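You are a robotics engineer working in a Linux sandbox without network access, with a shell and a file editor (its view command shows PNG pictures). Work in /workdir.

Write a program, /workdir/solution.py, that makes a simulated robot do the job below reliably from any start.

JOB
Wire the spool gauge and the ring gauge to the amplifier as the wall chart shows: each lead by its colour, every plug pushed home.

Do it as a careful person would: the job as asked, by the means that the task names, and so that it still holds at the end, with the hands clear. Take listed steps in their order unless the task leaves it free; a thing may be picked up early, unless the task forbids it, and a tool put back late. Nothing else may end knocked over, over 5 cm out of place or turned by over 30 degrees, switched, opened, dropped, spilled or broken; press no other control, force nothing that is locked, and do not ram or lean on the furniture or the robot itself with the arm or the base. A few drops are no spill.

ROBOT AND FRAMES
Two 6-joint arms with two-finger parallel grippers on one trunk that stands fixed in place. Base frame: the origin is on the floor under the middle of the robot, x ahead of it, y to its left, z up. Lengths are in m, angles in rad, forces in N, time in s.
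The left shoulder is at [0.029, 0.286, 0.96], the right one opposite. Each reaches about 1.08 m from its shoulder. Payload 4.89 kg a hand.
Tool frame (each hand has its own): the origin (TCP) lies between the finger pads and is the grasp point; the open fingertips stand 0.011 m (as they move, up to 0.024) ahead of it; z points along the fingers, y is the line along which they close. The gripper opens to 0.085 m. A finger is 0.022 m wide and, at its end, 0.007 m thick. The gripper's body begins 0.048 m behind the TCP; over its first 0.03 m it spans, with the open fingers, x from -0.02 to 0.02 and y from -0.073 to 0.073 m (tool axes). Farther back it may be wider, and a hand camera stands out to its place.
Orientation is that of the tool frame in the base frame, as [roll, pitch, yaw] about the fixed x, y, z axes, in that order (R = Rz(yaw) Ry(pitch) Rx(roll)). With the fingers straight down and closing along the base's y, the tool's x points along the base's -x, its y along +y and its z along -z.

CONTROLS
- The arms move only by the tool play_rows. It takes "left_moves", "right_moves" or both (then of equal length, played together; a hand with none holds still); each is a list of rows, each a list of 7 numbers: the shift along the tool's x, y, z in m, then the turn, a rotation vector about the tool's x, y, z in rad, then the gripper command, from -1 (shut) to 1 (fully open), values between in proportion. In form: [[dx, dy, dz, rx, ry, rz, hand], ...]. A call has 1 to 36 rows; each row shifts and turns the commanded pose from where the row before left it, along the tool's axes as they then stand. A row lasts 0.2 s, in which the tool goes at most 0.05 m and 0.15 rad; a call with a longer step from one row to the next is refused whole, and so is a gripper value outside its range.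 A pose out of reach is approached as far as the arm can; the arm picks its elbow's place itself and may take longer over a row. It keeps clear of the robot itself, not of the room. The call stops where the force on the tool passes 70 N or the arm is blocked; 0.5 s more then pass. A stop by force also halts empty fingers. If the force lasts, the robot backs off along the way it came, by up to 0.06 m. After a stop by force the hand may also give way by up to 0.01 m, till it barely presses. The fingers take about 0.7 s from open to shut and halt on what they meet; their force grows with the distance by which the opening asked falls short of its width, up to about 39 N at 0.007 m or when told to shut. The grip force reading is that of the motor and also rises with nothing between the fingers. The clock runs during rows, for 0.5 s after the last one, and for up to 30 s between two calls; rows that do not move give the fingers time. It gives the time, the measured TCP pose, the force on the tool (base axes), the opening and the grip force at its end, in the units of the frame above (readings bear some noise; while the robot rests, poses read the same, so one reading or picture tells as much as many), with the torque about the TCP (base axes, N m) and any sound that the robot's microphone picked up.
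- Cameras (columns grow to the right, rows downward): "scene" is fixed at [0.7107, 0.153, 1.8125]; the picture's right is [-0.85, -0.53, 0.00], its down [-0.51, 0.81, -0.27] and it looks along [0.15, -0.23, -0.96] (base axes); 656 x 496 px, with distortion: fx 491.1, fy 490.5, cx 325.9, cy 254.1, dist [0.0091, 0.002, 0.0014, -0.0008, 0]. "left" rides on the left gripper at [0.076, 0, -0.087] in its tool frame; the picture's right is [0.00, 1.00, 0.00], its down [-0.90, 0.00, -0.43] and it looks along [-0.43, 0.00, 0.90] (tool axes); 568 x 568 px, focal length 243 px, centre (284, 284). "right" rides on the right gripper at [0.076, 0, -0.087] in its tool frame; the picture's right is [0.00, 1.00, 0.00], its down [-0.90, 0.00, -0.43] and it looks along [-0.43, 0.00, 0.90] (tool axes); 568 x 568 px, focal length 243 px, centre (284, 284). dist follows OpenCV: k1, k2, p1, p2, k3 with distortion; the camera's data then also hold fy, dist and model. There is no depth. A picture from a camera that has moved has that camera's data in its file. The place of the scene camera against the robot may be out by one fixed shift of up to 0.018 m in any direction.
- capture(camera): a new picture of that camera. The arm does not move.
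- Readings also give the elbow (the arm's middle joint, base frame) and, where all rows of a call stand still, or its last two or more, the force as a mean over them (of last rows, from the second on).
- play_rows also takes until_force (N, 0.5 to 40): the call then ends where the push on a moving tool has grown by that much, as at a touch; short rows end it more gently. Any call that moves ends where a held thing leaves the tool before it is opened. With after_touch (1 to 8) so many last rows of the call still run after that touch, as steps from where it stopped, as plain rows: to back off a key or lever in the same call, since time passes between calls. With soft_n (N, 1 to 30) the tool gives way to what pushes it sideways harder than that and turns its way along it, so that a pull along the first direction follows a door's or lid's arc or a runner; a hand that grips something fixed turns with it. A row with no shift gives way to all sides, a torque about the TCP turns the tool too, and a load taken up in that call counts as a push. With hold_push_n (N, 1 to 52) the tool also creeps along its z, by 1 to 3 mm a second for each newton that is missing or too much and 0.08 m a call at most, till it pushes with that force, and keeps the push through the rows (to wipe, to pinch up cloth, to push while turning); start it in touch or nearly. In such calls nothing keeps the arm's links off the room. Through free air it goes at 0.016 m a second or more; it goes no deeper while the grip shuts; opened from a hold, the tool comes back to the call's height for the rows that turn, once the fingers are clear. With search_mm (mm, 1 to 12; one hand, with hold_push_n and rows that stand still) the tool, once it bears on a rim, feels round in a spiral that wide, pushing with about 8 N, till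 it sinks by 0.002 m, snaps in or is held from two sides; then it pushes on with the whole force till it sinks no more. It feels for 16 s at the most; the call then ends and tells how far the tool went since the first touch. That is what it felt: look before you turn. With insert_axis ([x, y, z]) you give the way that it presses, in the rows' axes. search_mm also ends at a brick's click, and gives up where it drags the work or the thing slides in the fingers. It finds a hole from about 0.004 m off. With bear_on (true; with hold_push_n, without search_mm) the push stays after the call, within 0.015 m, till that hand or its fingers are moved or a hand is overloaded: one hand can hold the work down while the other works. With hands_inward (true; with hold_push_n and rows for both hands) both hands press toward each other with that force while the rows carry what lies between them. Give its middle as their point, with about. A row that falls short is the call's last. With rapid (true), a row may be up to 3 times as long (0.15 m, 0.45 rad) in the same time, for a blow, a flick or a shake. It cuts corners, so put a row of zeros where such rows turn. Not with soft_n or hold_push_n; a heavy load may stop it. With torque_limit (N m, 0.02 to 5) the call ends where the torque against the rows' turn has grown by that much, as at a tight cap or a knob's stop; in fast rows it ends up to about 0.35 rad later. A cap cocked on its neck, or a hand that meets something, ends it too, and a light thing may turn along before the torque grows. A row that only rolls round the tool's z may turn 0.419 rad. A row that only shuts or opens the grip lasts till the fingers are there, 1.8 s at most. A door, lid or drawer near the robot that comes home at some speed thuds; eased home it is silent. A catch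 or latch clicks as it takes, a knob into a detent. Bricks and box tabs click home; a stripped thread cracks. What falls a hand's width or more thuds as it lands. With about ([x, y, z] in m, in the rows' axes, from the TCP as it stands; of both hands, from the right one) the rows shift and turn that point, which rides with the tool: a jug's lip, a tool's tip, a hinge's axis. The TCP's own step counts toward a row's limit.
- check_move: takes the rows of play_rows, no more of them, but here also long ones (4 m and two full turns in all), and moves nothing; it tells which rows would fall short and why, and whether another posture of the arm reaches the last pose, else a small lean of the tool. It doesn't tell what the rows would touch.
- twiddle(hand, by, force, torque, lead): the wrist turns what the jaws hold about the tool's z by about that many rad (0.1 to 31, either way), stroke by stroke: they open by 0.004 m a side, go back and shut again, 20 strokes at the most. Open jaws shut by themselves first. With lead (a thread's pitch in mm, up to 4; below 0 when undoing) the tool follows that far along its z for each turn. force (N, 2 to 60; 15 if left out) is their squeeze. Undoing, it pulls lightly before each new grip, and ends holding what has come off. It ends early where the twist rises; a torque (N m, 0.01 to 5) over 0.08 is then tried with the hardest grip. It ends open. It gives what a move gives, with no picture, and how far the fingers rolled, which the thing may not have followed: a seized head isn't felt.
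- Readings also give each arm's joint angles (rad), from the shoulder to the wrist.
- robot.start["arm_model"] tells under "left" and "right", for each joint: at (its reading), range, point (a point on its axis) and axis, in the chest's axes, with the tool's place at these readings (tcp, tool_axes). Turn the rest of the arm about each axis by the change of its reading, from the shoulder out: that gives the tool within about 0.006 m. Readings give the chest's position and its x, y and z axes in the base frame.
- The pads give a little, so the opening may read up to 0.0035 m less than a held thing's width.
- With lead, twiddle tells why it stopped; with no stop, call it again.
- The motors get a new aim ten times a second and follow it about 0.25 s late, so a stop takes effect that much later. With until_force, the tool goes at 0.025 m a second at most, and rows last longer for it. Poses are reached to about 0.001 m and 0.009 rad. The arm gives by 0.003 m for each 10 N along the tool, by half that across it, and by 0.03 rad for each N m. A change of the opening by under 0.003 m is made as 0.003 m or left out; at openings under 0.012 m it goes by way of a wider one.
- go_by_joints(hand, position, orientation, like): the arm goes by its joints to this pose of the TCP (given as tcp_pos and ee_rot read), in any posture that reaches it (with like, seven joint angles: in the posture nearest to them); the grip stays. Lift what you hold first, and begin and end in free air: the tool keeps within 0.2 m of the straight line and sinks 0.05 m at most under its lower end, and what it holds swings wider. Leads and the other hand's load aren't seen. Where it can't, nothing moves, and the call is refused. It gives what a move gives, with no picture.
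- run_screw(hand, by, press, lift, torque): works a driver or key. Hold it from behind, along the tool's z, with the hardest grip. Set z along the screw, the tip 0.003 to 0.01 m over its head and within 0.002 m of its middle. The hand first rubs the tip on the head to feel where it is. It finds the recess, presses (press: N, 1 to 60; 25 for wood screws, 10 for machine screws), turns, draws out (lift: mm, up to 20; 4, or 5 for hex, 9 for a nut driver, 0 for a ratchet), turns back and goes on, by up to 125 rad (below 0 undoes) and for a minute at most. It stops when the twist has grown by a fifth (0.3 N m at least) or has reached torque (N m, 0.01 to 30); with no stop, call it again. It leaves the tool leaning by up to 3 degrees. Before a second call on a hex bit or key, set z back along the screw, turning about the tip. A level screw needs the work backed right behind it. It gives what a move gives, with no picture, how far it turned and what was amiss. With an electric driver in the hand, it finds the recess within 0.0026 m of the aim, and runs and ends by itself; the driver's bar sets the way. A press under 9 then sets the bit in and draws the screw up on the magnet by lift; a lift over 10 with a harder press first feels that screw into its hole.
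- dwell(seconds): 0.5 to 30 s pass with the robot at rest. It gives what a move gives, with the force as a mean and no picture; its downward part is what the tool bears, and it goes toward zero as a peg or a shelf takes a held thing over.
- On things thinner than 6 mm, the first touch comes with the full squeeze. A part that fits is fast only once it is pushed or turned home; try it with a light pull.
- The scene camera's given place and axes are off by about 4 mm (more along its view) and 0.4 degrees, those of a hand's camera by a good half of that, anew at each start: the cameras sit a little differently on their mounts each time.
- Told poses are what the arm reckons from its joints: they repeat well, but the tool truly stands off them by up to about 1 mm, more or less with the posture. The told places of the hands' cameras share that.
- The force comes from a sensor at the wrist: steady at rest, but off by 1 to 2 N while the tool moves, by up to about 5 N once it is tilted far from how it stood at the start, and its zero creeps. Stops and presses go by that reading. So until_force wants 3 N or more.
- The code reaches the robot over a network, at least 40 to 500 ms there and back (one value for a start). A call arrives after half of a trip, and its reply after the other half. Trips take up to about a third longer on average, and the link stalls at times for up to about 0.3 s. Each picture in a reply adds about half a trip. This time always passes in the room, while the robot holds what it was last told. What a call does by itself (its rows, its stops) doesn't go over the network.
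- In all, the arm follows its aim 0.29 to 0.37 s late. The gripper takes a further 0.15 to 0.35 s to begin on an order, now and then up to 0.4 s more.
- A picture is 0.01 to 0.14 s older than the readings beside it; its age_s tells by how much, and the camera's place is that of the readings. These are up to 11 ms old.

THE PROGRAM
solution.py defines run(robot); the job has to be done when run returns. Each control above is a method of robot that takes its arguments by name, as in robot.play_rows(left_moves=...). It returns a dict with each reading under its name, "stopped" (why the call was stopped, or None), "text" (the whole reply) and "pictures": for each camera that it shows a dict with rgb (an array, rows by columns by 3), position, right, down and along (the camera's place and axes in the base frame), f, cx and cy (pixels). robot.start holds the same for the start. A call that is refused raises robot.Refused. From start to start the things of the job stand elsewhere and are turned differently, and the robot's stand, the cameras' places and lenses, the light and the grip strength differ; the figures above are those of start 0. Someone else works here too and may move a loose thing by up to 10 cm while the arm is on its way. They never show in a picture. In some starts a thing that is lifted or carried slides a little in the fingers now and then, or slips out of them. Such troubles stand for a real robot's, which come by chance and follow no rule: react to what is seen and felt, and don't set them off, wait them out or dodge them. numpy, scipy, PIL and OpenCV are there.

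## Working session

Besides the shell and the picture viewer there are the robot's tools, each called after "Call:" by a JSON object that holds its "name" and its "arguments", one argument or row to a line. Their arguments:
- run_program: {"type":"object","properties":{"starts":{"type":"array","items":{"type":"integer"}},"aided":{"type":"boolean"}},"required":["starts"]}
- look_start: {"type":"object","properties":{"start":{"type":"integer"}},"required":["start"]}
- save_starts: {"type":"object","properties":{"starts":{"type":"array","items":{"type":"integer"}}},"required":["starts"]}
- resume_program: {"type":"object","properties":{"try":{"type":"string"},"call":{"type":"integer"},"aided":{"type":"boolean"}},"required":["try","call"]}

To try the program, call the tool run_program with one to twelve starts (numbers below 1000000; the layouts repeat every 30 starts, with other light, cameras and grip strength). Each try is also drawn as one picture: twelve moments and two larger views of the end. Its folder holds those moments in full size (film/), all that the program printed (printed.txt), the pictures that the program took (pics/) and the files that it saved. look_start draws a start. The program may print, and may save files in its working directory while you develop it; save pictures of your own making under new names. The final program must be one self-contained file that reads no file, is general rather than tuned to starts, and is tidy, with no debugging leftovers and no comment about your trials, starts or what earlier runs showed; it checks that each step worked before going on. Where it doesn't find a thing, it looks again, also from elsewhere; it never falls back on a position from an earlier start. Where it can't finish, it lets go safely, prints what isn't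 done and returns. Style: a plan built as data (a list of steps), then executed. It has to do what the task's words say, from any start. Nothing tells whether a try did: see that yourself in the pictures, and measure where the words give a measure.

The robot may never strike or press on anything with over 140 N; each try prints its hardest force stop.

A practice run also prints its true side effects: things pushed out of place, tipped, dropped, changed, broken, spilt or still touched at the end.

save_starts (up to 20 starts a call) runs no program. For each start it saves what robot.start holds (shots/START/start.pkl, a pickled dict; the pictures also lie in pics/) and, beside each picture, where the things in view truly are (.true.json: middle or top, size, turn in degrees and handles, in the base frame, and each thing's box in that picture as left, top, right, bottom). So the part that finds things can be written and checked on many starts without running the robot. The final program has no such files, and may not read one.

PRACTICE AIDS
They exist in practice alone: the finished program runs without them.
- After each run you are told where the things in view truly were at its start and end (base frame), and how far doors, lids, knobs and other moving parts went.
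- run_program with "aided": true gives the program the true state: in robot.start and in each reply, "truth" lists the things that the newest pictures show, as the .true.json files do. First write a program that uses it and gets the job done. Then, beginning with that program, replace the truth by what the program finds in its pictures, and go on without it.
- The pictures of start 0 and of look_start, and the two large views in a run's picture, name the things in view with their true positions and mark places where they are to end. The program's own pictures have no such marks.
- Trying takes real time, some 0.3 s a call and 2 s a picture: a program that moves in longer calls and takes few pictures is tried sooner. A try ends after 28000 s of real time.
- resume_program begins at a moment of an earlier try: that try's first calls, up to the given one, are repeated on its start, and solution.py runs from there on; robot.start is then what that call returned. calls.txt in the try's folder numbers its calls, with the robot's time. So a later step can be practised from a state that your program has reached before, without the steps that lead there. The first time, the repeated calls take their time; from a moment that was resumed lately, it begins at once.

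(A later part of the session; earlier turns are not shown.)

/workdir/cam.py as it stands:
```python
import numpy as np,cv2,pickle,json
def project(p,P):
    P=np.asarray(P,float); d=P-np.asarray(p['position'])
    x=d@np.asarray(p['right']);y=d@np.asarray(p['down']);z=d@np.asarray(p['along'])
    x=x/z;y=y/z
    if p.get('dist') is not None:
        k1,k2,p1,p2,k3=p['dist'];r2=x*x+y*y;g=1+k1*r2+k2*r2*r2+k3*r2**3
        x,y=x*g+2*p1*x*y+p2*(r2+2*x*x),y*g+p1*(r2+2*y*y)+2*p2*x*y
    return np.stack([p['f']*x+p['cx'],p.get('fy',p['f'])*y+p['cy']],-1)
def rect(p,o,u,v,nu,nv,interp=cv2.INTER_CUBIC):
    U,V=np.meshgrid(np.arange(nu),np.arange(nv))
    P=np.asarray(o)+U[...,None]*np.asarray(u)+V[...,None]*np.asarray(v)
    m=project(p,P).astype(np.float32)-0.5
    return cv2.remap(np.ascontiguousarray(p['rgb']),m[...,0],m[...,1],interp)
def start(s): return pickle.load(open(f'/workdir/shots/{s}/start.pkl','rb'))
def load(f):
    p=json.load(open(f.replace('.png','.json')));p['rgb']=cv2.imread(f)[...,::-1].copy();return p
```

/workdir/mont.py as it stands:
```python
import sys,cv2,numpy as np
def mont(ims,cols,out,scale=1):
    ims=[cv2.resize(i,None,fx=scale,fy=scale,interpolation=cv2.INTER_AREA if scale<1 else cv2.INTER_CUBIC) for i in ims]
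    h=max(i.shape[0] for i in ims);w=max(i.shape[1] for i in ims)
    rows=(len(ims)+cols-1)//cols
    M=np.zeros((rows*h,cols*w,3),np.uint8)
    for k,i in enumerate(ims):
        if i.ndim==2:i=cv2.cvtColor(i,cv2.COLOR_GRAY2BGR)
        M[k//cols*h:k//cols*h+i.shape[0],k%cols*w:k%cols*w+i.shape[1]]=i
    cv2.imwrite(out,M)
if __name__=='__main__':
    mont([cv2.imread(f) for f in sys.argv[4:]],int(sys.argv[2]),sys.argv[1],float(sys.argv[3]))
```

View /workdir/tmp/a.png

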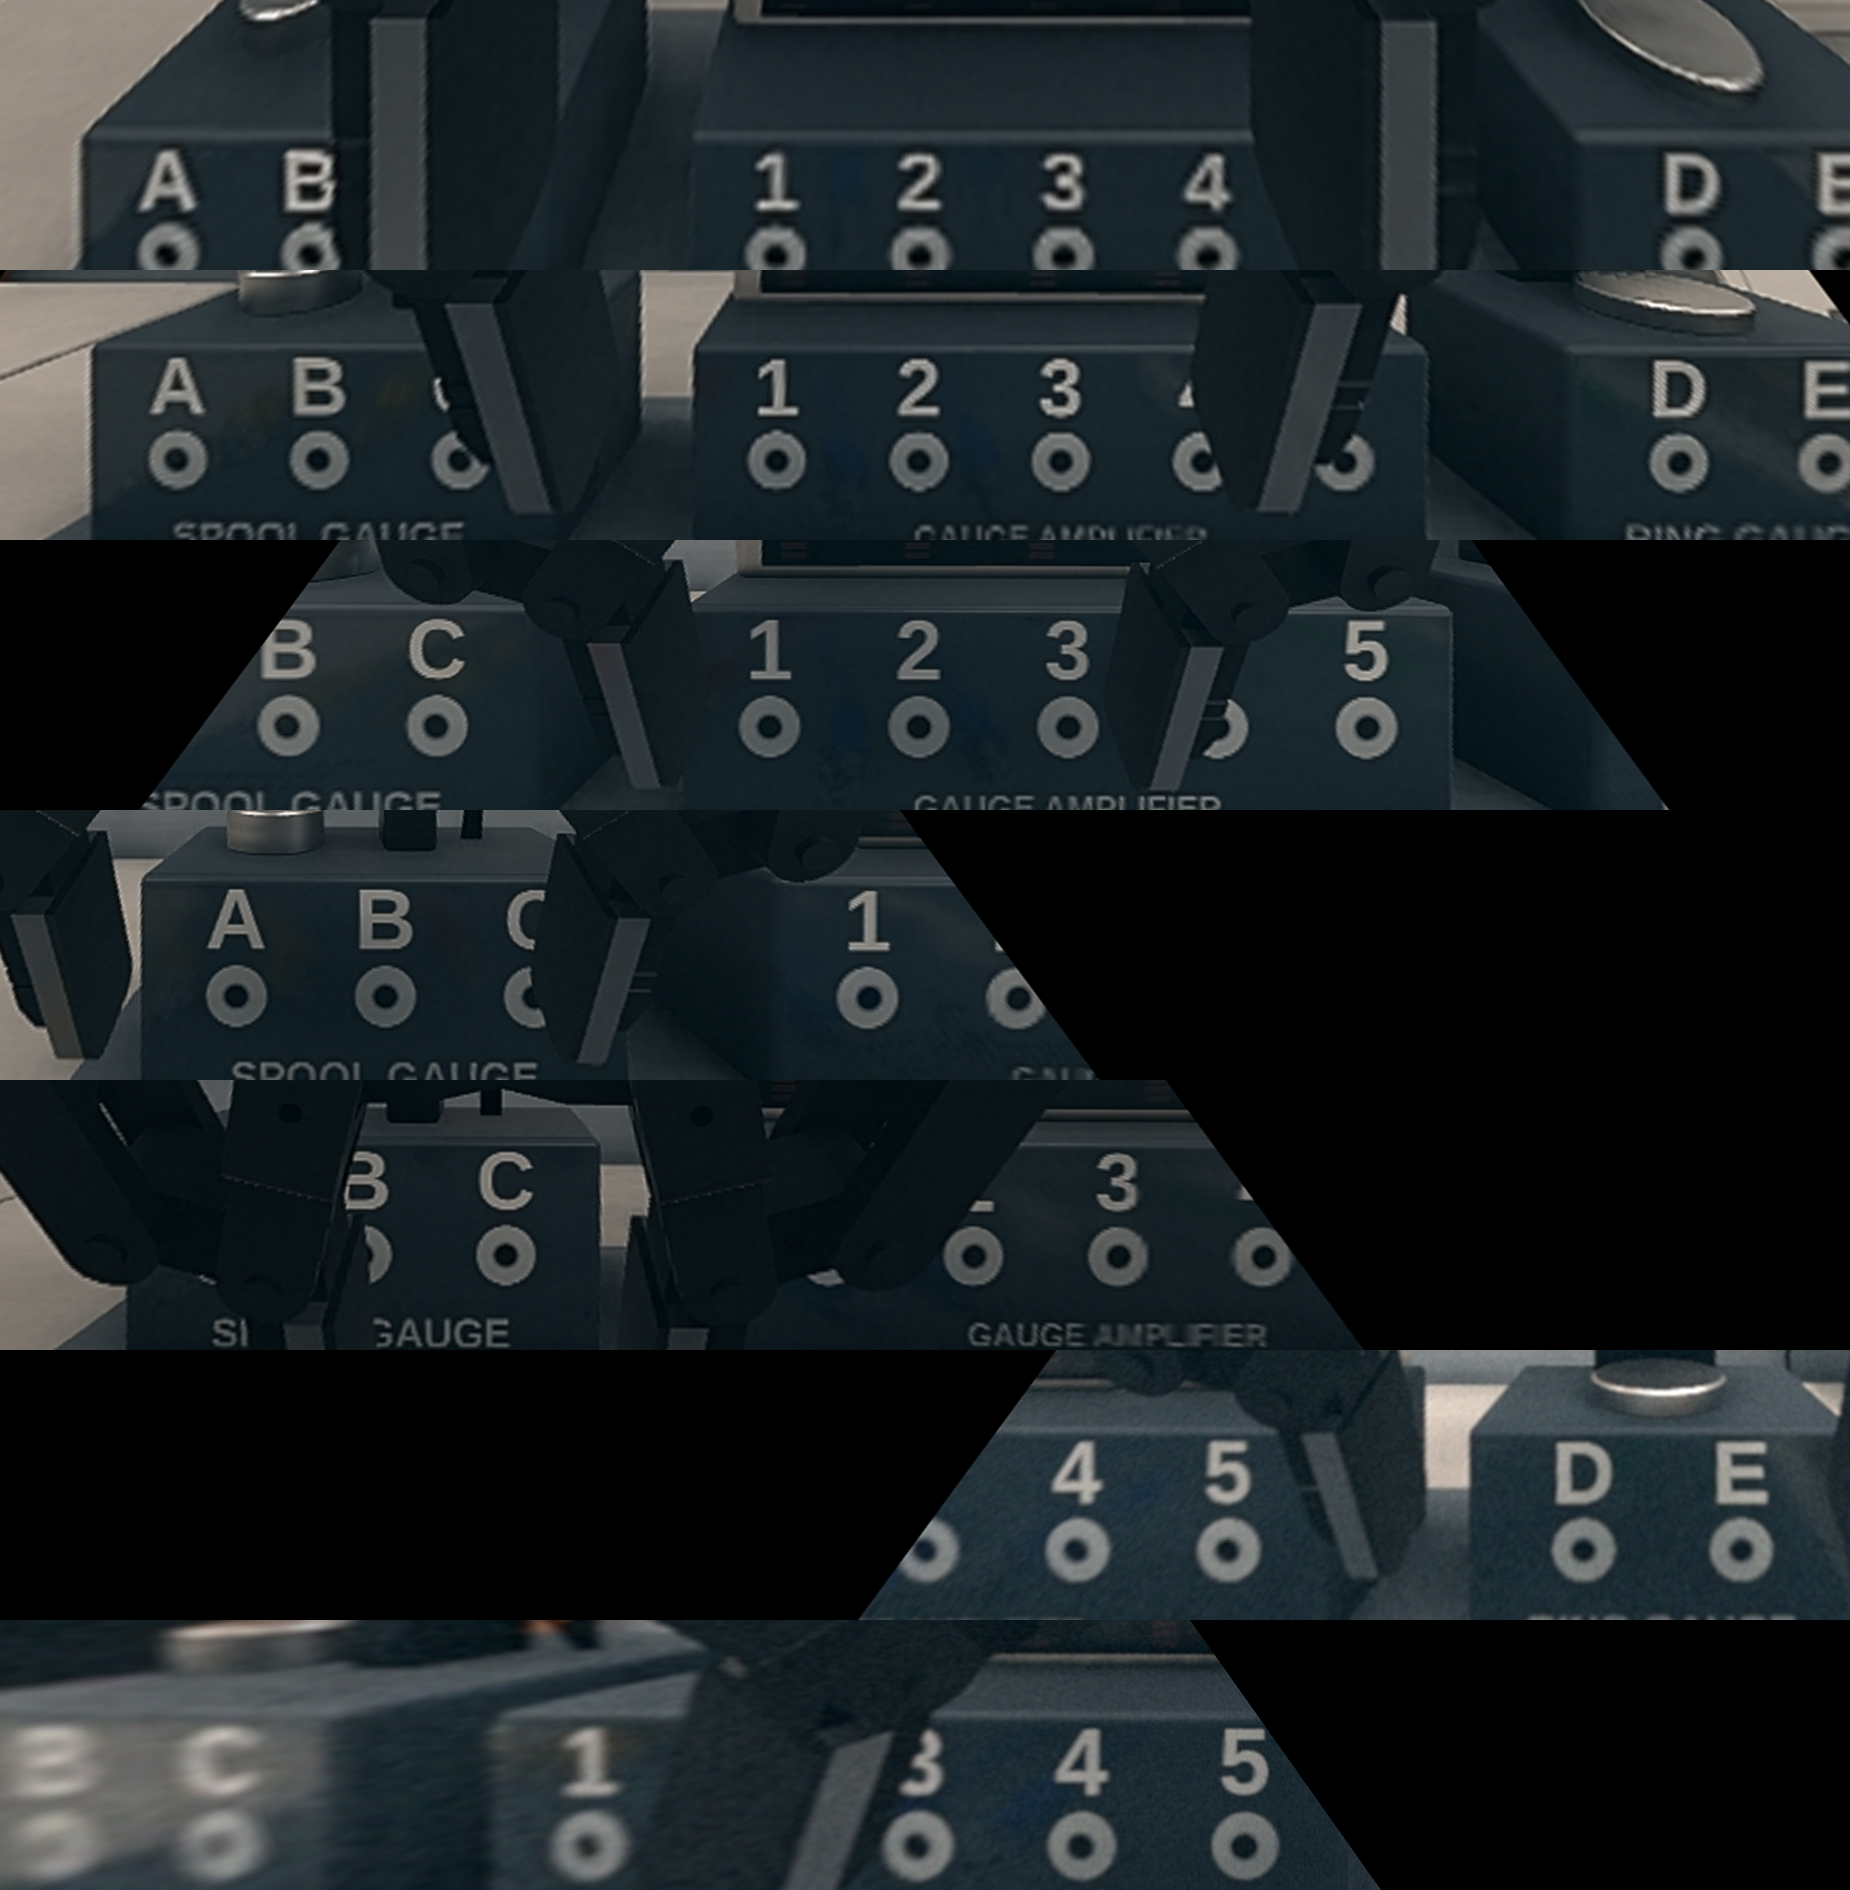

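View /workdir/tmp/b.png

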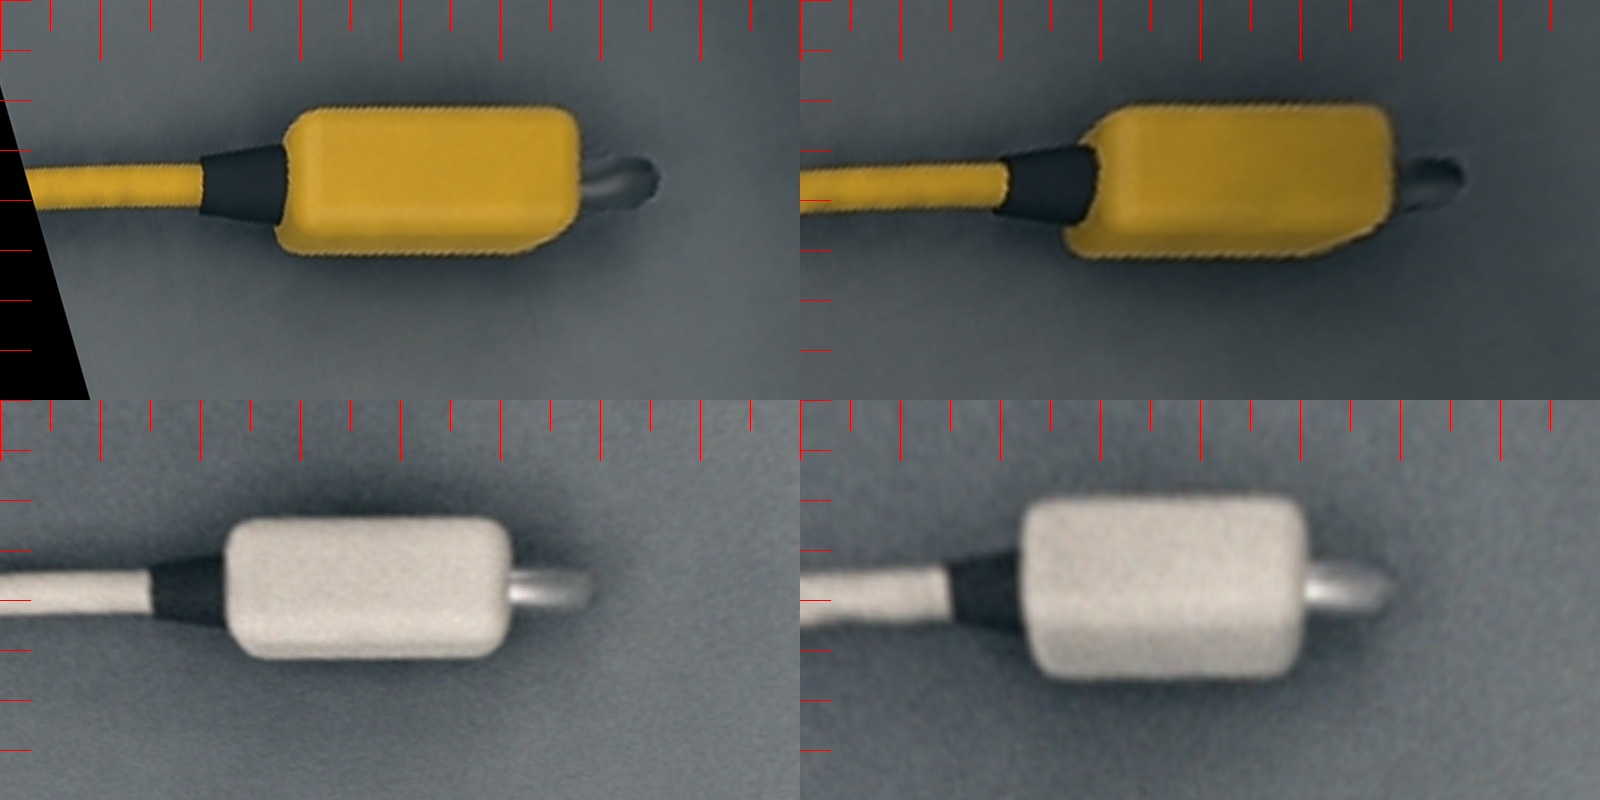

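```bash
cd /workdir; cat > tri.py <<'E'
from cam import *
from scipy.optimize import least_squares
from scipy.spatial.transform import Rotation as Rot
obs={'003_left':dict(A=(168,255),s1=(775,255),s2=(920,256),s3=(1063,257),s4=(1208,257),D=(1692,259)),
'006_left':dict(A=(177,190),B=(318,190),s1=(776,191),s2=(918,191),s3=(1060,191),D=(1679,193)),
'008_left':dict(B=(287,186),C=(436,186),s1=(769,187),s2=(918,187),s3=(1068,187),s5=(1367,188)),
'010_left':dict(A=(236,186),B=(385,186),s1=(868,188)),
'017_left':dict(C=(506,175),s2=(973,176),s3=(1118,177),s4=(1263,177)),
'019_right':dict(s4=(1077,200),s5=(1228,200),D=(1583,199),E=(1741,200)),
'022_right':dict(s1=(590,225),s3=(918,226),s4=(1081,227),s5=(1245,227))}
names=['A','B','C','s1','s2','s3','s4','s5','D','E']
O=[]
for f,d in obs.items():
    p=load(f'runs/004_start0/pics/{f}.png')
    for n,(u,v) in d.items():
        O.append((p,names.index(n),project(p,[0.88,0.3-u*.00033,0.82-v*.00033]),f))
def res(x):
    P=x[:30].reshape(10,3);r=[]
    for p,k,uv,f in O:
        c=x[30:36] if 'left' in f else x[36:42]
        M=np.array([p['right'],p['down'],p['along']])
        q=dict(p);q['position']=np.array(p['position'])+c[:3]@M
        q['right'],q['down'],q['along']=Rot.from_rotvec(c[3:]).as_matrix()@M
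        r+=list((project(q,P[k])-uv)/0.3)
    return np.r_[r,x[30:42]/np.tile([.002]*3+[.004]*3,2)]
x0=np.r_[np.array([[0.86,0.2-0.05*i,0.77] for i in range(10)]).ravel(),np.zeros(12)]
s=least_squares(res,x0,x_scale=0.001)
np.set_printoptions(precision=4,suppress=True)
print(s.x[:30].reshape(10,3),s.x[30:].reshape(2,6),np.std(s.fun))
E
python3 tri.py
```

```text
[[ 0.8496  0.2176  0.7706]
 [ 0.8497  0.1757  0.7705]
 [ 0.8495  0.1336  0.7704]
 [ 0.8498  0.0397  0.7703]
 [ 0.85   -0.0024  0.7702]
 [ 0.8501 -0.0446  0.7701]
 [ 0.85   -0.0867  0.7699]
 [ 0.8501 -0.1289  0.77  ]
 [ 0.8503 -0.2281  0.7701]
 [ 9.6015 -1.9046 -4.0879]] [[-0.     -0.0028 -0.002   0.0001 -0.001   0.0019]
 [-0.0029 -0.0005 -0.0017 -0.0017  0.0011  0.0006]] 0.46930383448519647
```

```bash
cd /workdir; cat > explib.py <<'E'
import numpy as np, time
from scipy.spatial.transform import Rotation as Rot
np.set_printoptions(precision=4,suppress=True,linewidth=200)
d=np.radians
def ori(tilt,yaw=0):
    return Rot.from_euler('z',yaw)*Rot.from_euler('y',-tilt)*Rot.from_matrix(np.diag([-1.,1,-1]))
def G(w): return w/0.085*2-1
class A:
    def __init__(s,robot): s.r=robot; s.last=robot.start; s.g={h:(G(s.last[h+'_opening']) if s.last[h+'_grasp_force']<10 else -1) for h in('left','right')}; s.g={h:min(1,g) for h,g in s.g.items()}
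    def pose(s,h): return np.array(s.last[h+'_tcp_pos']),Rot.from_euler('xyz',s.last[h+'_ee_rot'])
    def show(s,h,tag=''):
        L=s.last
        extra=[l for l in L['text'].split('\n') if not l.startswith(('left','right','chest','t:'))]
        print(tag,h,L['t'],L['stopped'],L[h+'_tcp_pos'],L[h+'_ee_rot'],'F',L[h+'_contact_force'],'T',L[h+'_wrist_torque'],L[h+'_opening'],L[h+'_grasp_force'],extra)
    def move(s,h,p,R,g=None,step=0.04,still=0,**k):
        p0,R0=s.pose(h)
        if g is not None: s.g[h]=g
        p=np.array(p,float);rv=(R0.inv()*R).as_rotvec()
        n=int(max(1,np.ceil(np.linalg.norm(p-p0)/step),np.ceil(np.linalg.norm(rv)/0.12)))
        rows=[]
        for i in range(n):
            Ri=R0*Rot.from_rotvec(rv*i/n)
            rows.append([*Ri.inv().apply((p-p0)/n),*(rv/n),s.g[h]])
        rows+=[[0]*6+[s.g[h]]]*still
        s.last=s.r.play_rows(**{h+'_moves':[[float(x) for x in r] for r in rows]},**k)
        s.show(h,str(p))
        return s.last
    def rel(s,h,v,n=1,g=None,still=0,**k):
        p0,R0=s.pose(h)
        if g is not None: s.g[h]=g
        rows=[[*R0.inv().apply(np.array(v,float)/n),0,0,0,s.g[h]]]*n+[[0]*6+[s.g[h]]]*still
        s.last=s.r.play_rows(**{h+'_moves':[[float(x) for x in r] for r in rows]},**k)
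        s.show(h,'rel'+str(v))
    def grip(s,h,g): s.rel(h,[0,0,0],g=g)
    def cap(s,c):
        r=s.r.capture(camera=c); return r
    def truth(s,name,c='scene'):
        r=s.cap(c); o=[t for t in r['truth'] if t['name']==name] if isinstance(r['truth'],list) else r['truth']
        print(o); return o
E
cat explib.py > solution.py; cat >> solution.py <<'E'
def run(robot):
    a=A(robot); h='left'
    print(robot.start['truth'])
    tilt=d(15);yaw=d(4)
    c=np.array([0.751,0.135,0.746]); R=ori(tilt,yaw)
    off=np.array([0.0,0,0.0205])   # tool coords of the plug centre
    off=np.array([-0.004,0,0.0215])
    p=c-R.apply(off); print(p)
    a.move('right',[0.6,-0.3,1.0],ori(0))
    a.move(h,p+[0,0,0.05],R,G(0.03)); a.rel(h,[0,0,0]); a.rel(h,[0,0,0]); a.cap(h)
    a.move(h,p,R,step=0.015); a.rel(h,[0,0,0]); a.cap(h)
    a.grip(h,-1); a.rel(h,[0,0,0]); a.cap(h)
    a.rel(h,[0,0,0.05],3); a.cap(h); a.truth('red plug',h)
    R=ori(tilt); S=np.array([0.85,0.217,0.77])
    p=S-[0.023+0.008,0,0]-R.apply(off)
    a.move(h,p+[-0.01,0,0.03],R); a.truth('red plug',h)
    a.move(h,p,R,still=2); a.truth('red plug',h)
    a.rel(h,[0.005,0,0],still=2)
    for i in range(14):
        a.rel(h,[0.0015,0,0],still=2)
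        if abs(a.last[h+'_contact_force'][0])>35: break
    a.truth('red plug',h)
    a.rel(h,[-0.003,0,0],still=2)
    a.grip(h,G(0.03)); a.rel(h,[-0.01,0,0.04],3); a.truth('red plug',h)
    a.move(h,[0.75,0.1,0.95],ori(0),1); a.truth('red plug',h)
E
```

```text
(no output)
```

Call:
{"name": "run_program", "arguments": {
  "starts": [0],
  "aided": true
}}

```text
start 0: the program ran to its end; ended at 39 s after 35 calls; force stops 0; side effects: none; picture: runs/005_start0/film.png
truly, at the start (base frame, m): yellow lead middle [0.664, 0.261, 0.743]; yellow plug middle [0.775, 0.254, 0.746], turned 74.0 degrees; yellow plug middle [0.762, 0.208, 0.746], turned 74.0 degrees; red lead middle [0.644, 0.103, 0.743]; red plug middle [0.751, 0.135, 0.746], turned 94.0 degrees; red plug middle [0.755, 0.087, 0.746], turned 94.0 degrees; blue lead middle [0.694, 0.015, 0.743]; blue plug middle [0.806, 0.022, 0.746], turned 81.0 degrees; blue plug middle [0.799, -0.025, 0.746], turned 81.0 degrees; white lead middle [0.628, -0.123, 0.743]; white plug middle [0.739, -0.111, 0.746], turned 84.0 degrees; white plug middle [0.734, -0.158, 0.746], turned 84.0 degrees; green lead middle [0.643, -0.283, 0.743]; green plug middle [0.744, -0.235, 0.746], turned 103.0 degrees; green plug middle [0.755, -0.282, 0.746], turned 103.0 degrees; brass end stop middle [0.72, -0.375, 0.758], turned -90.0 degrees
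truly, at the end (base frame, m): yellow lead middle [0.664, 0.261, 0.743]; yellow plug middle [0.775, 0.254, 0.746], turned 74.0 degrees; yellow plug middle [0.762, 0.208, 0.746], turned 74.0 degrees; red lead middle [0.692, 0.189, 0.744]; red plug middle [0.824, 0.217, 0.746], turned 90.0 degrees; red plug middle [0.759, 0.088, 0.746], turned 60.0 degrees; blue lead middle [0.694, 0.015, 0.743]; blue plug middle [0.806, 0.022, 0.746], turned 81.0 degrees; blue plug middle [0.799, -0.025, 0.746], turned 81.0 degrees; white lead middle [0.628, -0.123, 0.743]; white plug middle [0.739, -0.111, 0.746], turned 84.0 degrees; white plug middle [0.734, -0.158, 0.746], turned 84.0 degrees; green lead middle [0.643, -0.283, 0.743]; green plug middle [0.744, -0.235, 0.746], turned 103.0 degrees; green plug middle [0.755, -0.282, 0.746], turned 103.0 degrees; brass end stop middle [0.72, -0.375, 0.758], turned -90.0 degrees
.9] T [0.06, 0.08, 0.02] 0.0124 38.3 []
rel[0.0015, 0, 0] left 21.2 None [0.8178, 0.2174, 0.7892] [3.14, 0.257, -3.138] F [-2.8, 0.1, 1.4] T [0.03, 0.11, -0.01] 0.0124 39.1 []
rel[0.0015, 0, 0] left 22.6 None [0.8179, 0.2174, 0.7893] [3.14, 0.253, -3.139] F [-8.2, -0.1, 2.4] T [0.06, 0.21, 0.01] 0.0124 38.9 []
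rel[0.0015, 0, 0] left 24.1 None [0.8179, 0.2173, 0.7895] [3.138, 0.248, -3.136] F [-12.8, 0.7, 2.7] T [0.1, 0.26, 0.04] 0.0124 38.4 []
rel[0.0015, 0, 0] left 25.4 None [0.818, 0.2174, 0.7896] [3.14, 0.246, -3.138] F [-15.1, 0.2, 3.0] T [0.04, 0.31, 0.0] 0.0124 38.6 []
rel[0.0015, 0, 0] left 26.9 None [0.8181, 0.2173, 0.7897] [3.138, 0.243, -3.136] F [-19.2, 1.0, 4.2] T [0.07, 0.35, 0.04] 0.0124 38.7 []
rel[0.0015, 0, 0] left 28.2 None [0.8182, 0.2175, 0.7897] [3.135, 0.238, 3.138] F [-26.3, 1.4, 5.2] T [0.13, 0.46, 0.09] 0.0124 38.6 []
rel[0.0015, 0, 0] left 29.7 None [0.8183, 0.2175, 0.7898] [3.133, 0.234, 3.138] F [-30.8, 1.9, 6.1] T [0.15, 0.53, 0.11] 0.0124 39.3 []
rel[0.0015, 0, 0] left 31.1 None [0.8184, 0.2174, 0.79] [3.133, 0.231, 3.138] F [-35.1, 3.0, 6.9] T [0.15, 0.58, 0.14] 0.0124 38.8 []
[{'name': 'red plug', 'centre': [0.827, 0.218, 0.77], 'size': [0.012, 0.012, 0.046], 'yaw': 90.0, 'tilt': 88, 'foot_top_z': [0.763, 0.777]}, {'name': 'red plug', 'centre': [0.759, 0.088, 0.746], 'size': [0.012, 0.012, 0.046], 'yaw': 60.0, 'tilt': 90, 'foot_top_z': [0.74, 0.752]}]
rel[-0.003, 0, 0] left 32.6 None [0.8182, 0.2175, 0.7897] [3.135, 0.239, 3.136] F [-27.2, 1.6, 6.3] T [0.1, 0.4, 0.07] 0.0124 38.9 []
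rel[0, 0, 0] left 35.1 None [0.8181, 0.2175, 0.7894] [3.135, 0.237, 3.136] F [-0.3, -0.7, 1.1] T [0.1, 0.0, 0.02] 0.0304 0.0 []
rel[-0.01, 0, 0.04] left 36.5 None [0.8145, 0.2176, 0.8287] [3.131, 0.258, 3.136] F [0.0, -0.1, 0.9] T [0.01, 0.02, -0.04] 0.0304 0.0 []
[{'name': 'red plug', 'centre': [0.824, 0.217, 0.746], 'size': [0.012, 0.012, 0.046], 'yaw': 90.0, 'tilt': 90, 'foot_top_z': [0.74, 0.752]}, {'name': 'red plug', 'centre': [0.759, 0.088, 0.746], 'size': [0.012, 0.012, 0.046], 'yaw': 60.0, 'tilt': 90, 'foot_top_z': [0.74, 0.752]}]
[0.75 0.1  0.95] left 38.5 None [0.7502, 0.1, 0.9508] [3.142, 0.002, -3.14] F [-0.5, -0.4, 0.2] T [0.08, -0.05, -0.02] 0.0852 0.1 []
[{'name': 'red plug', 'centre': [0.824, 0.217, 0.746], 'size': [0.012, 0.012, 0.046], 'yaw': 90.0, 'tilt': 90, 'foot_top_z': [0.74, 0.752]}, {'name': 'red plug', 'centre': [0.759, 0.088, 0.746], 'size': [0.012, 0.012, 0.046], 'yaw': 60.0, 'tilt': 90, 'foot_top_z': [0.74, 0.752]}]
```

```bash
cd /workdir; tail -n +2 runs/005_start0/printed.txt | cut -c1-260 | head -22; python3 mont.py tmp/a.png 3 1 $(ls runs/005_start0/pics/*.png | grep -v /000_)
```

```text
[0.7416 0.1343 0.7657]
[ 0.6 -0.3  1. ] right 1.6 None [0.5998, -0.2997, 1.0005] [3.14, -0.001, -3.14] F [0.0, -0.2, -0.7] T [0.01, -0.01, 0.01] 0.0852 0.1 []
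[0.7416 0.1343 0.8157] left 4.4 None [0.7413, 0.135, 0.8162] [-3.14, 0.258, -3.074] F [0.4, 0.0, 1.3] T [0.0, 0.11, 0.0] 0.03 0.1 []
rel[0, 0, 0] left 5.4 None [0.7412, 0.1349, 0.8158] [-3.14, 0.26, -3.074] F [0.1, 0.2, 1.6] T [-0.02, 0.09, 0.0] 0.03 0.0 []
rel[0, 0, 0] left 6.4 None [0.7412, 0.1349, 0.8158] [-3.14, 0.26, -3.074] F [0.3, 0.3, 1.4] T [-0.04, 0.1, -0.01] 0.03 0.0 []
[0.7416 0.1343 0.7657] left 8.2 None [0.7415, 0.1341, 0.7659] [3.138, 0.265, -3.076] F [0.0, -0.6, 1.4] T [0.09, 0.05, 0.02] 0.03 0.0 []
rel[0, 0, 0] left 9.2 None [0.7416, 0.1341, 0.766] [3.138, 0.265, -3.076] F [0.0, -0.5, 1.6] T [0.07, 0.05, 0.02] 0.03 0.1 []
rel[0, 0, 0] left 10.8 None [0.7415, 0.1341, 0.7662] [3.138, 0.267, -3.075] F [0.2, -0.2, 2.1] T [0.02, 0.08, 0.0] 0.0124 38.6 []
rel[0, 0, 0] left 11.8 None [0.7415, 0.1341, 0.7662] [3.138, 0.267, -3.075] F [0.3, -0.3, 2.0] T [0.04, 0.07, 0.0] 0.0124 38.5 []
rel[0, 0, 0.05] left 13.4 None [0.7423, 0.1347, 0.8163] [3.138, 0.265, -3.075] F [-0.2, 0.0, 0.8] T [0.0, -0.01, -0.02] 0.0124 38.7 []
[{'name': 'red plug', 'centre': [0.752, 0.136, 0.796], 'size': [0.012, 0.012, 0.046], 'yaw': 94.0, 'tilt': 90, 'foot_top_z': [0.79, 0.802]}, {'name': 'red plug', 'centre': [0.755, 0.087, 0.746], 'size': [0.012, 0.012, 0.046], 'yaw': 94.0, 'tilt': 90, 'foot_top
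[0.7996 0.217  0.8197] left 15.2 None [0.7986, 0.2167, 0.8196] [-3.134, 0.263, -3.136] F [-0.4, -0.7, 0.6] T [0.11, -0.03, 0.0] 0.0124 38.9 []
[{'name': 'red plug', 'centre': [0.808, 0.217, 0.799], 'size': [0.012, 0.012, 0.046], 'yaw': 90.0, 'tilt': 90, 'foot_top_z': [0.793, 0.805]}, {'name': 'red plug', 'centre': [0.759, 0.088, 0.746], 'size': [0.012, 0.012, 0.046], 'yaw': 60.0, 'tilt': 90, 'foot_to
[0.8096 0.217  0.7897] left 16.9 None [0.8102, 0.2178, 0.7895] [3.14, 0.258, -3.138] F [-0.1, -0.2, 1.2] T [0.02, 0.06, 0.02] 0.0124 39.0 []
[{'name': 'red plug', 'centre': [0.82, 0.218, 0.769], 'size': [0.012, 0.012, 0.046], 'yaw': 90.0, 'tilt': 89, 'foot_top_z': [0.763, 0.776]}, {'name': 'red plug', 'centre': [0.759, 0.088, 0.746], 'size': [0.012, 0.012, 0.046], 'yaw': 60.0, 'tilt': 90, 'foot_top
rel[0.005, 0, 0] left 18.4 None [0.8149, 0.2175, 0.7892] [3.14, 0.258, -3.138] F [-0.4, -0.3, 0.7] T [0.03, 0.0, 0.0] 0.0124 38.8 []
rel[0.0015, 0, 0] left 19.8 None [0.8162, 0.2171, 0.7891] [3.14, 0.258, -3.138] F [0.0, -0.6, 0.9] T [0.06, 0.08, 0.02] 0.0124 38.3 []
rel[0.0015, 0, 0] left 21.2 None [0.8178, 0.2174, 0.7892] [3.14, 0.257, -3.138] F [-2.8, 0.1, 1.4] T [0.03, 0.11, -0.01] 0.0124 39.1 []
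rel[0.0015, 0, 0] left 22.6 None [0.8179, 0.2174, 0.7893] [3.14, 0.253, -3.139] F [-8.2, -0.1, 2.4] T [0.06, 0.21, 0.01] 0.0124 38.9 []
rel[0.0015, 0, 0] left 24.1 None [0.8179, 0.2173, 0.7895] [3.138, 0.248, -3.136] F [-12.8, 0.7, 2.7] T [0.1, 0.26, 0.04] 0.0124 38.4 []
rel[0.0015, 0, 0] left 25.4 None [0.818, 0.2174, 0.7896] [3.14, 0.246, -3.138] F [-15.1, 0.2, 3.0] T [0.04, 0.31, 0.0] 0.0124 38.6 []
rel[0.0015, 0, 0] left 26.9 None [0.8181, 0.2173, 0.7897] [3.138, 0.243, -3.136] F [-19.2, 1.0, 4.2] T [0.07, 0.35, 0.04] 0.0124 38.7 []
```

View /workdir/tmp/a.png

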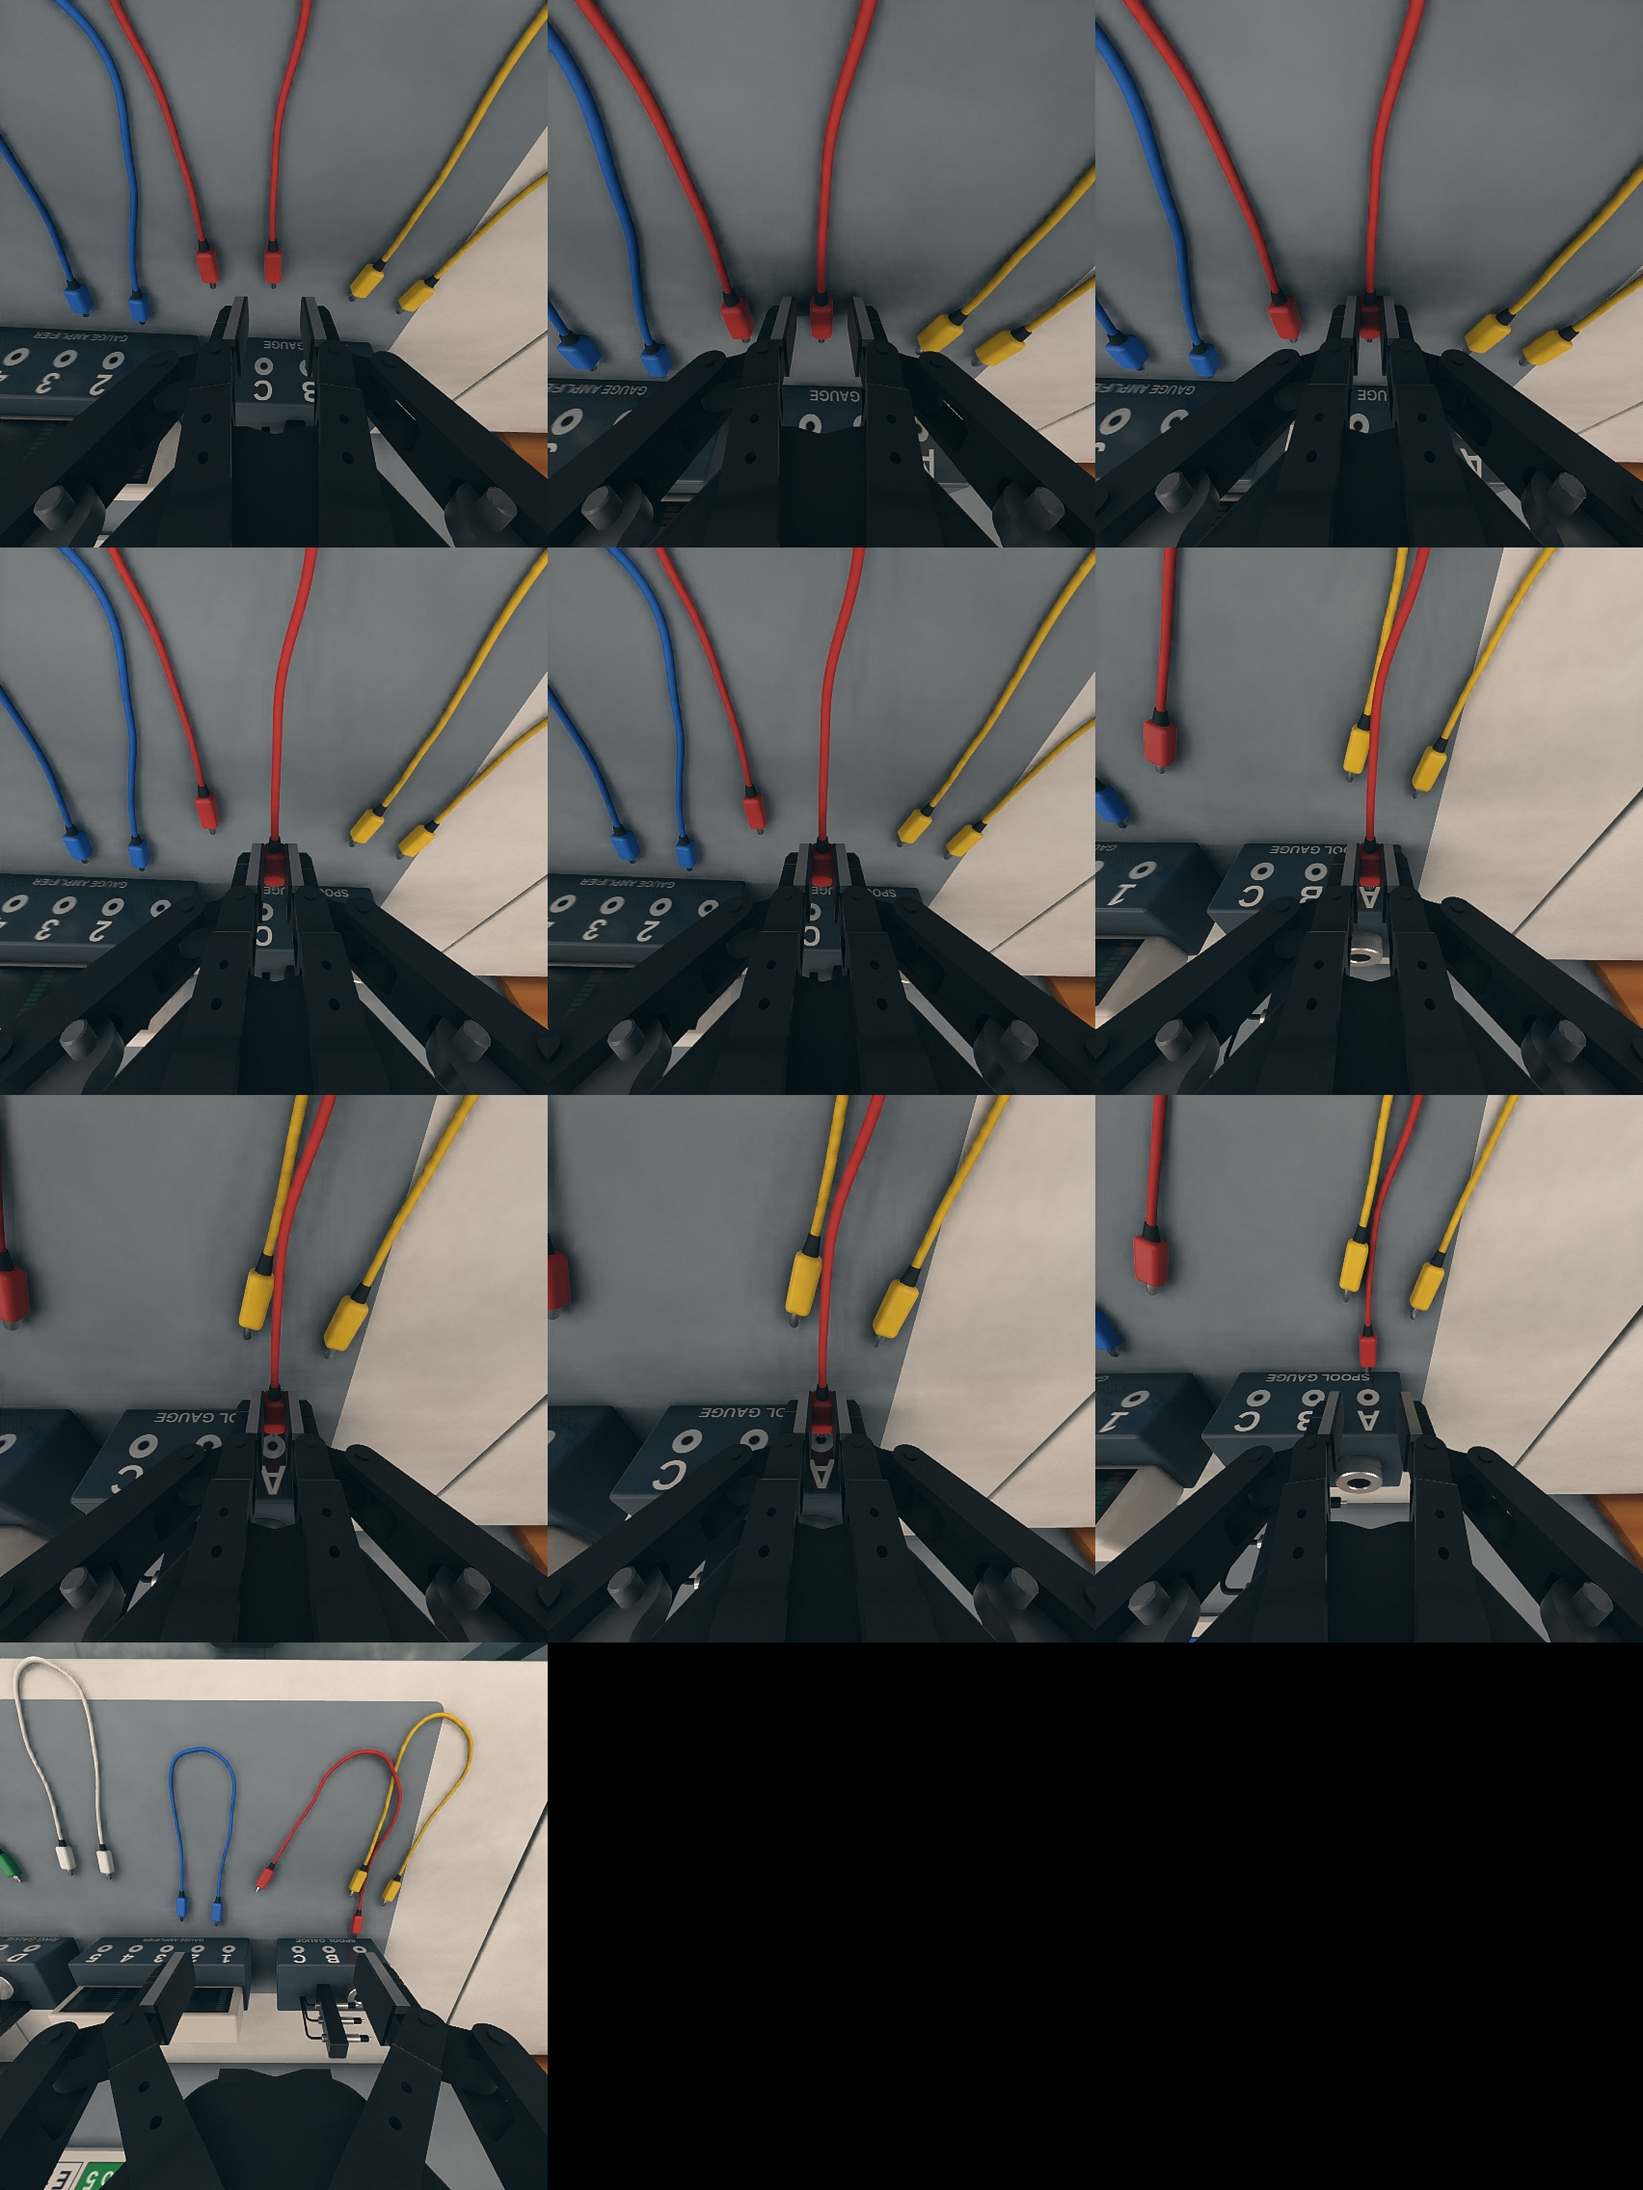

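```bash
cd /workdir; python3 - <<'E'
from cam import *
from mont import mont
import glob
fs=sorted(glob.glob('runs/005_start0/pics/*left.png'))
ims=[]
for f in [fs[k] for k in (2,3,4,7,8)]:
    p=load(f); i=p['rgb'][290:410,244:324,::-1]
    i=np.clip(i*1.8,0,255).astype(np.uint8)
    i=cv2.resize(i,None,fx=6,fy=6,interpolation=cv2.INTER_CUBIC)
    ims.append(i); print(f,p['position'],project(p,[0.85,0.217,0.77]))
mont(ims,5,'tmp/a.png')
E
```

```text
runs/005_start0/pics/009_left.png [0.6463, 0.1277, 0.8306] [383.49143957 441.56986945]
runs/005_start0/pics/013_left.png [0.6462, 0.1277, 0.8307] [383.37733939 441.21556595]
runs/005_start0/pics/015_left.png [0.6468, 0.128, 0.8807] [366.06791608 378.24665092]
runs/005_start0/pics/021_left.png [0.7151, 0.2175, 0.8549] [281.78948213 360.06212308]
runs/005_start0/pics/034_left.png [0.7252, 0.2169, 0.858] [282.72018616 354.01975321]
```

View /workdir/tmp/a.png

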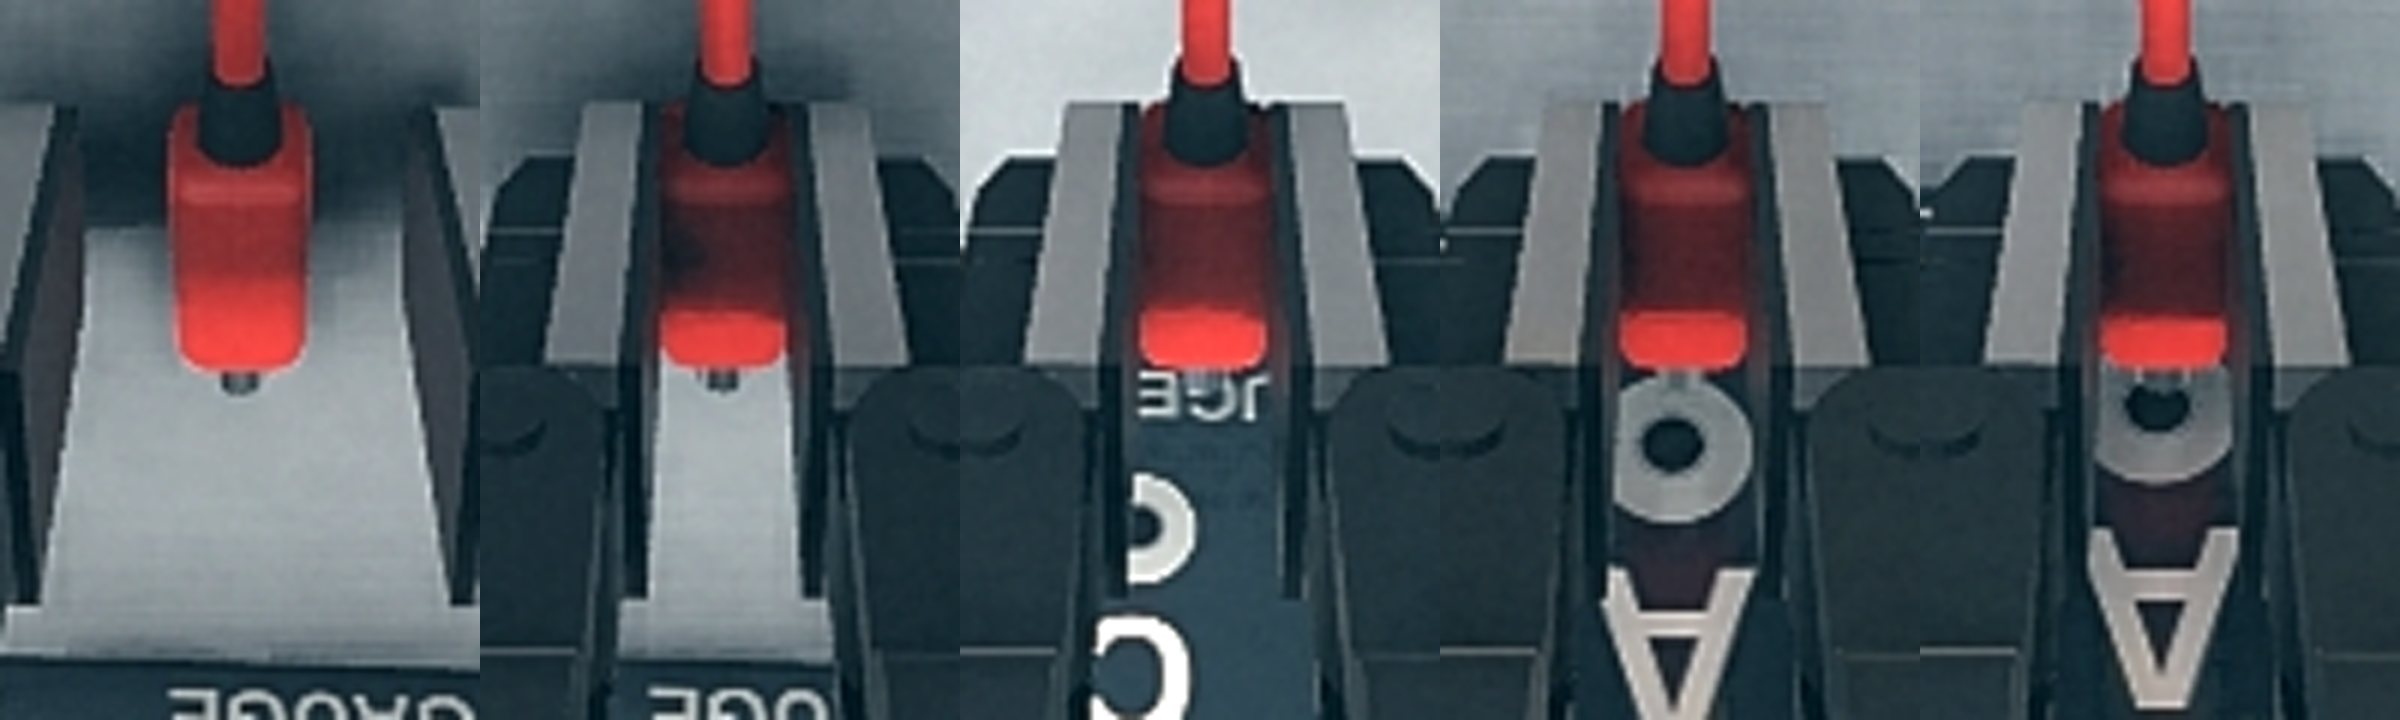

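```bash
cd /workdir; cat explib.py > solution.py; cat >> solution.py <<'E'
def run(robot):
    a=A(robot); h='left'
    a.move('right',[0.6,-0.4,1.0],ori(0))
    for p,t,y in [([0.78,0.0,0.86],0,0),([0.80,0.0,0.80],35,0),([0.79,0.09,0.82],15,0),([0.79,0.12,0.82],15,-40),([0.79,0.05,0.82],15,45),([0.78,0.10,0.84],-10,0),([0.78,0.10,0.83],50,0),([0.80,0.17,0.80],15,0)]:
        a.move(h,p,ori(d(t),d(y)),still=1); a.cap(h)
    tilt=d(15);yaw=d(4)
    c=np.array([0.751,0.135,0.746]); R=ori(tilt,yaw)
    off=np.array([-0.004,0,0.0215])
    p=c-R.apply(off); print(p)
    a.move(h,p+[0,0,0.05],R,G(0.03))
    a.move(h,p,R,step=0.015); a.move(h,p,R)
    a.grip(h,-1)
    a.rel(h,[0,0,0.05],3); a.cap(h)
    R=ori(tilt); S=np.array([0.85,0.217,0.77])
    p=S-[0.023+0.004,0,0]-R.apply(off)
    a.move(h,p+[-0.01,0,0.03],R)
    for dy,dz in [(0,-1),(0,0),(0,1),(0,5),(0,4),(0,3),(0,2)]:
        q=p+[0,dy*1e-3,dz*1e-3]
        print('---',dy,dz)
        a.move(h,q,R);a.move(h,q,R)
        a.rel(h,[0.008,0,0],8,until_force=4)
        a.truth('red plug',h)
        a.rel(h,[-0.005,0,0],2)
E
```

```text
(no output)
```

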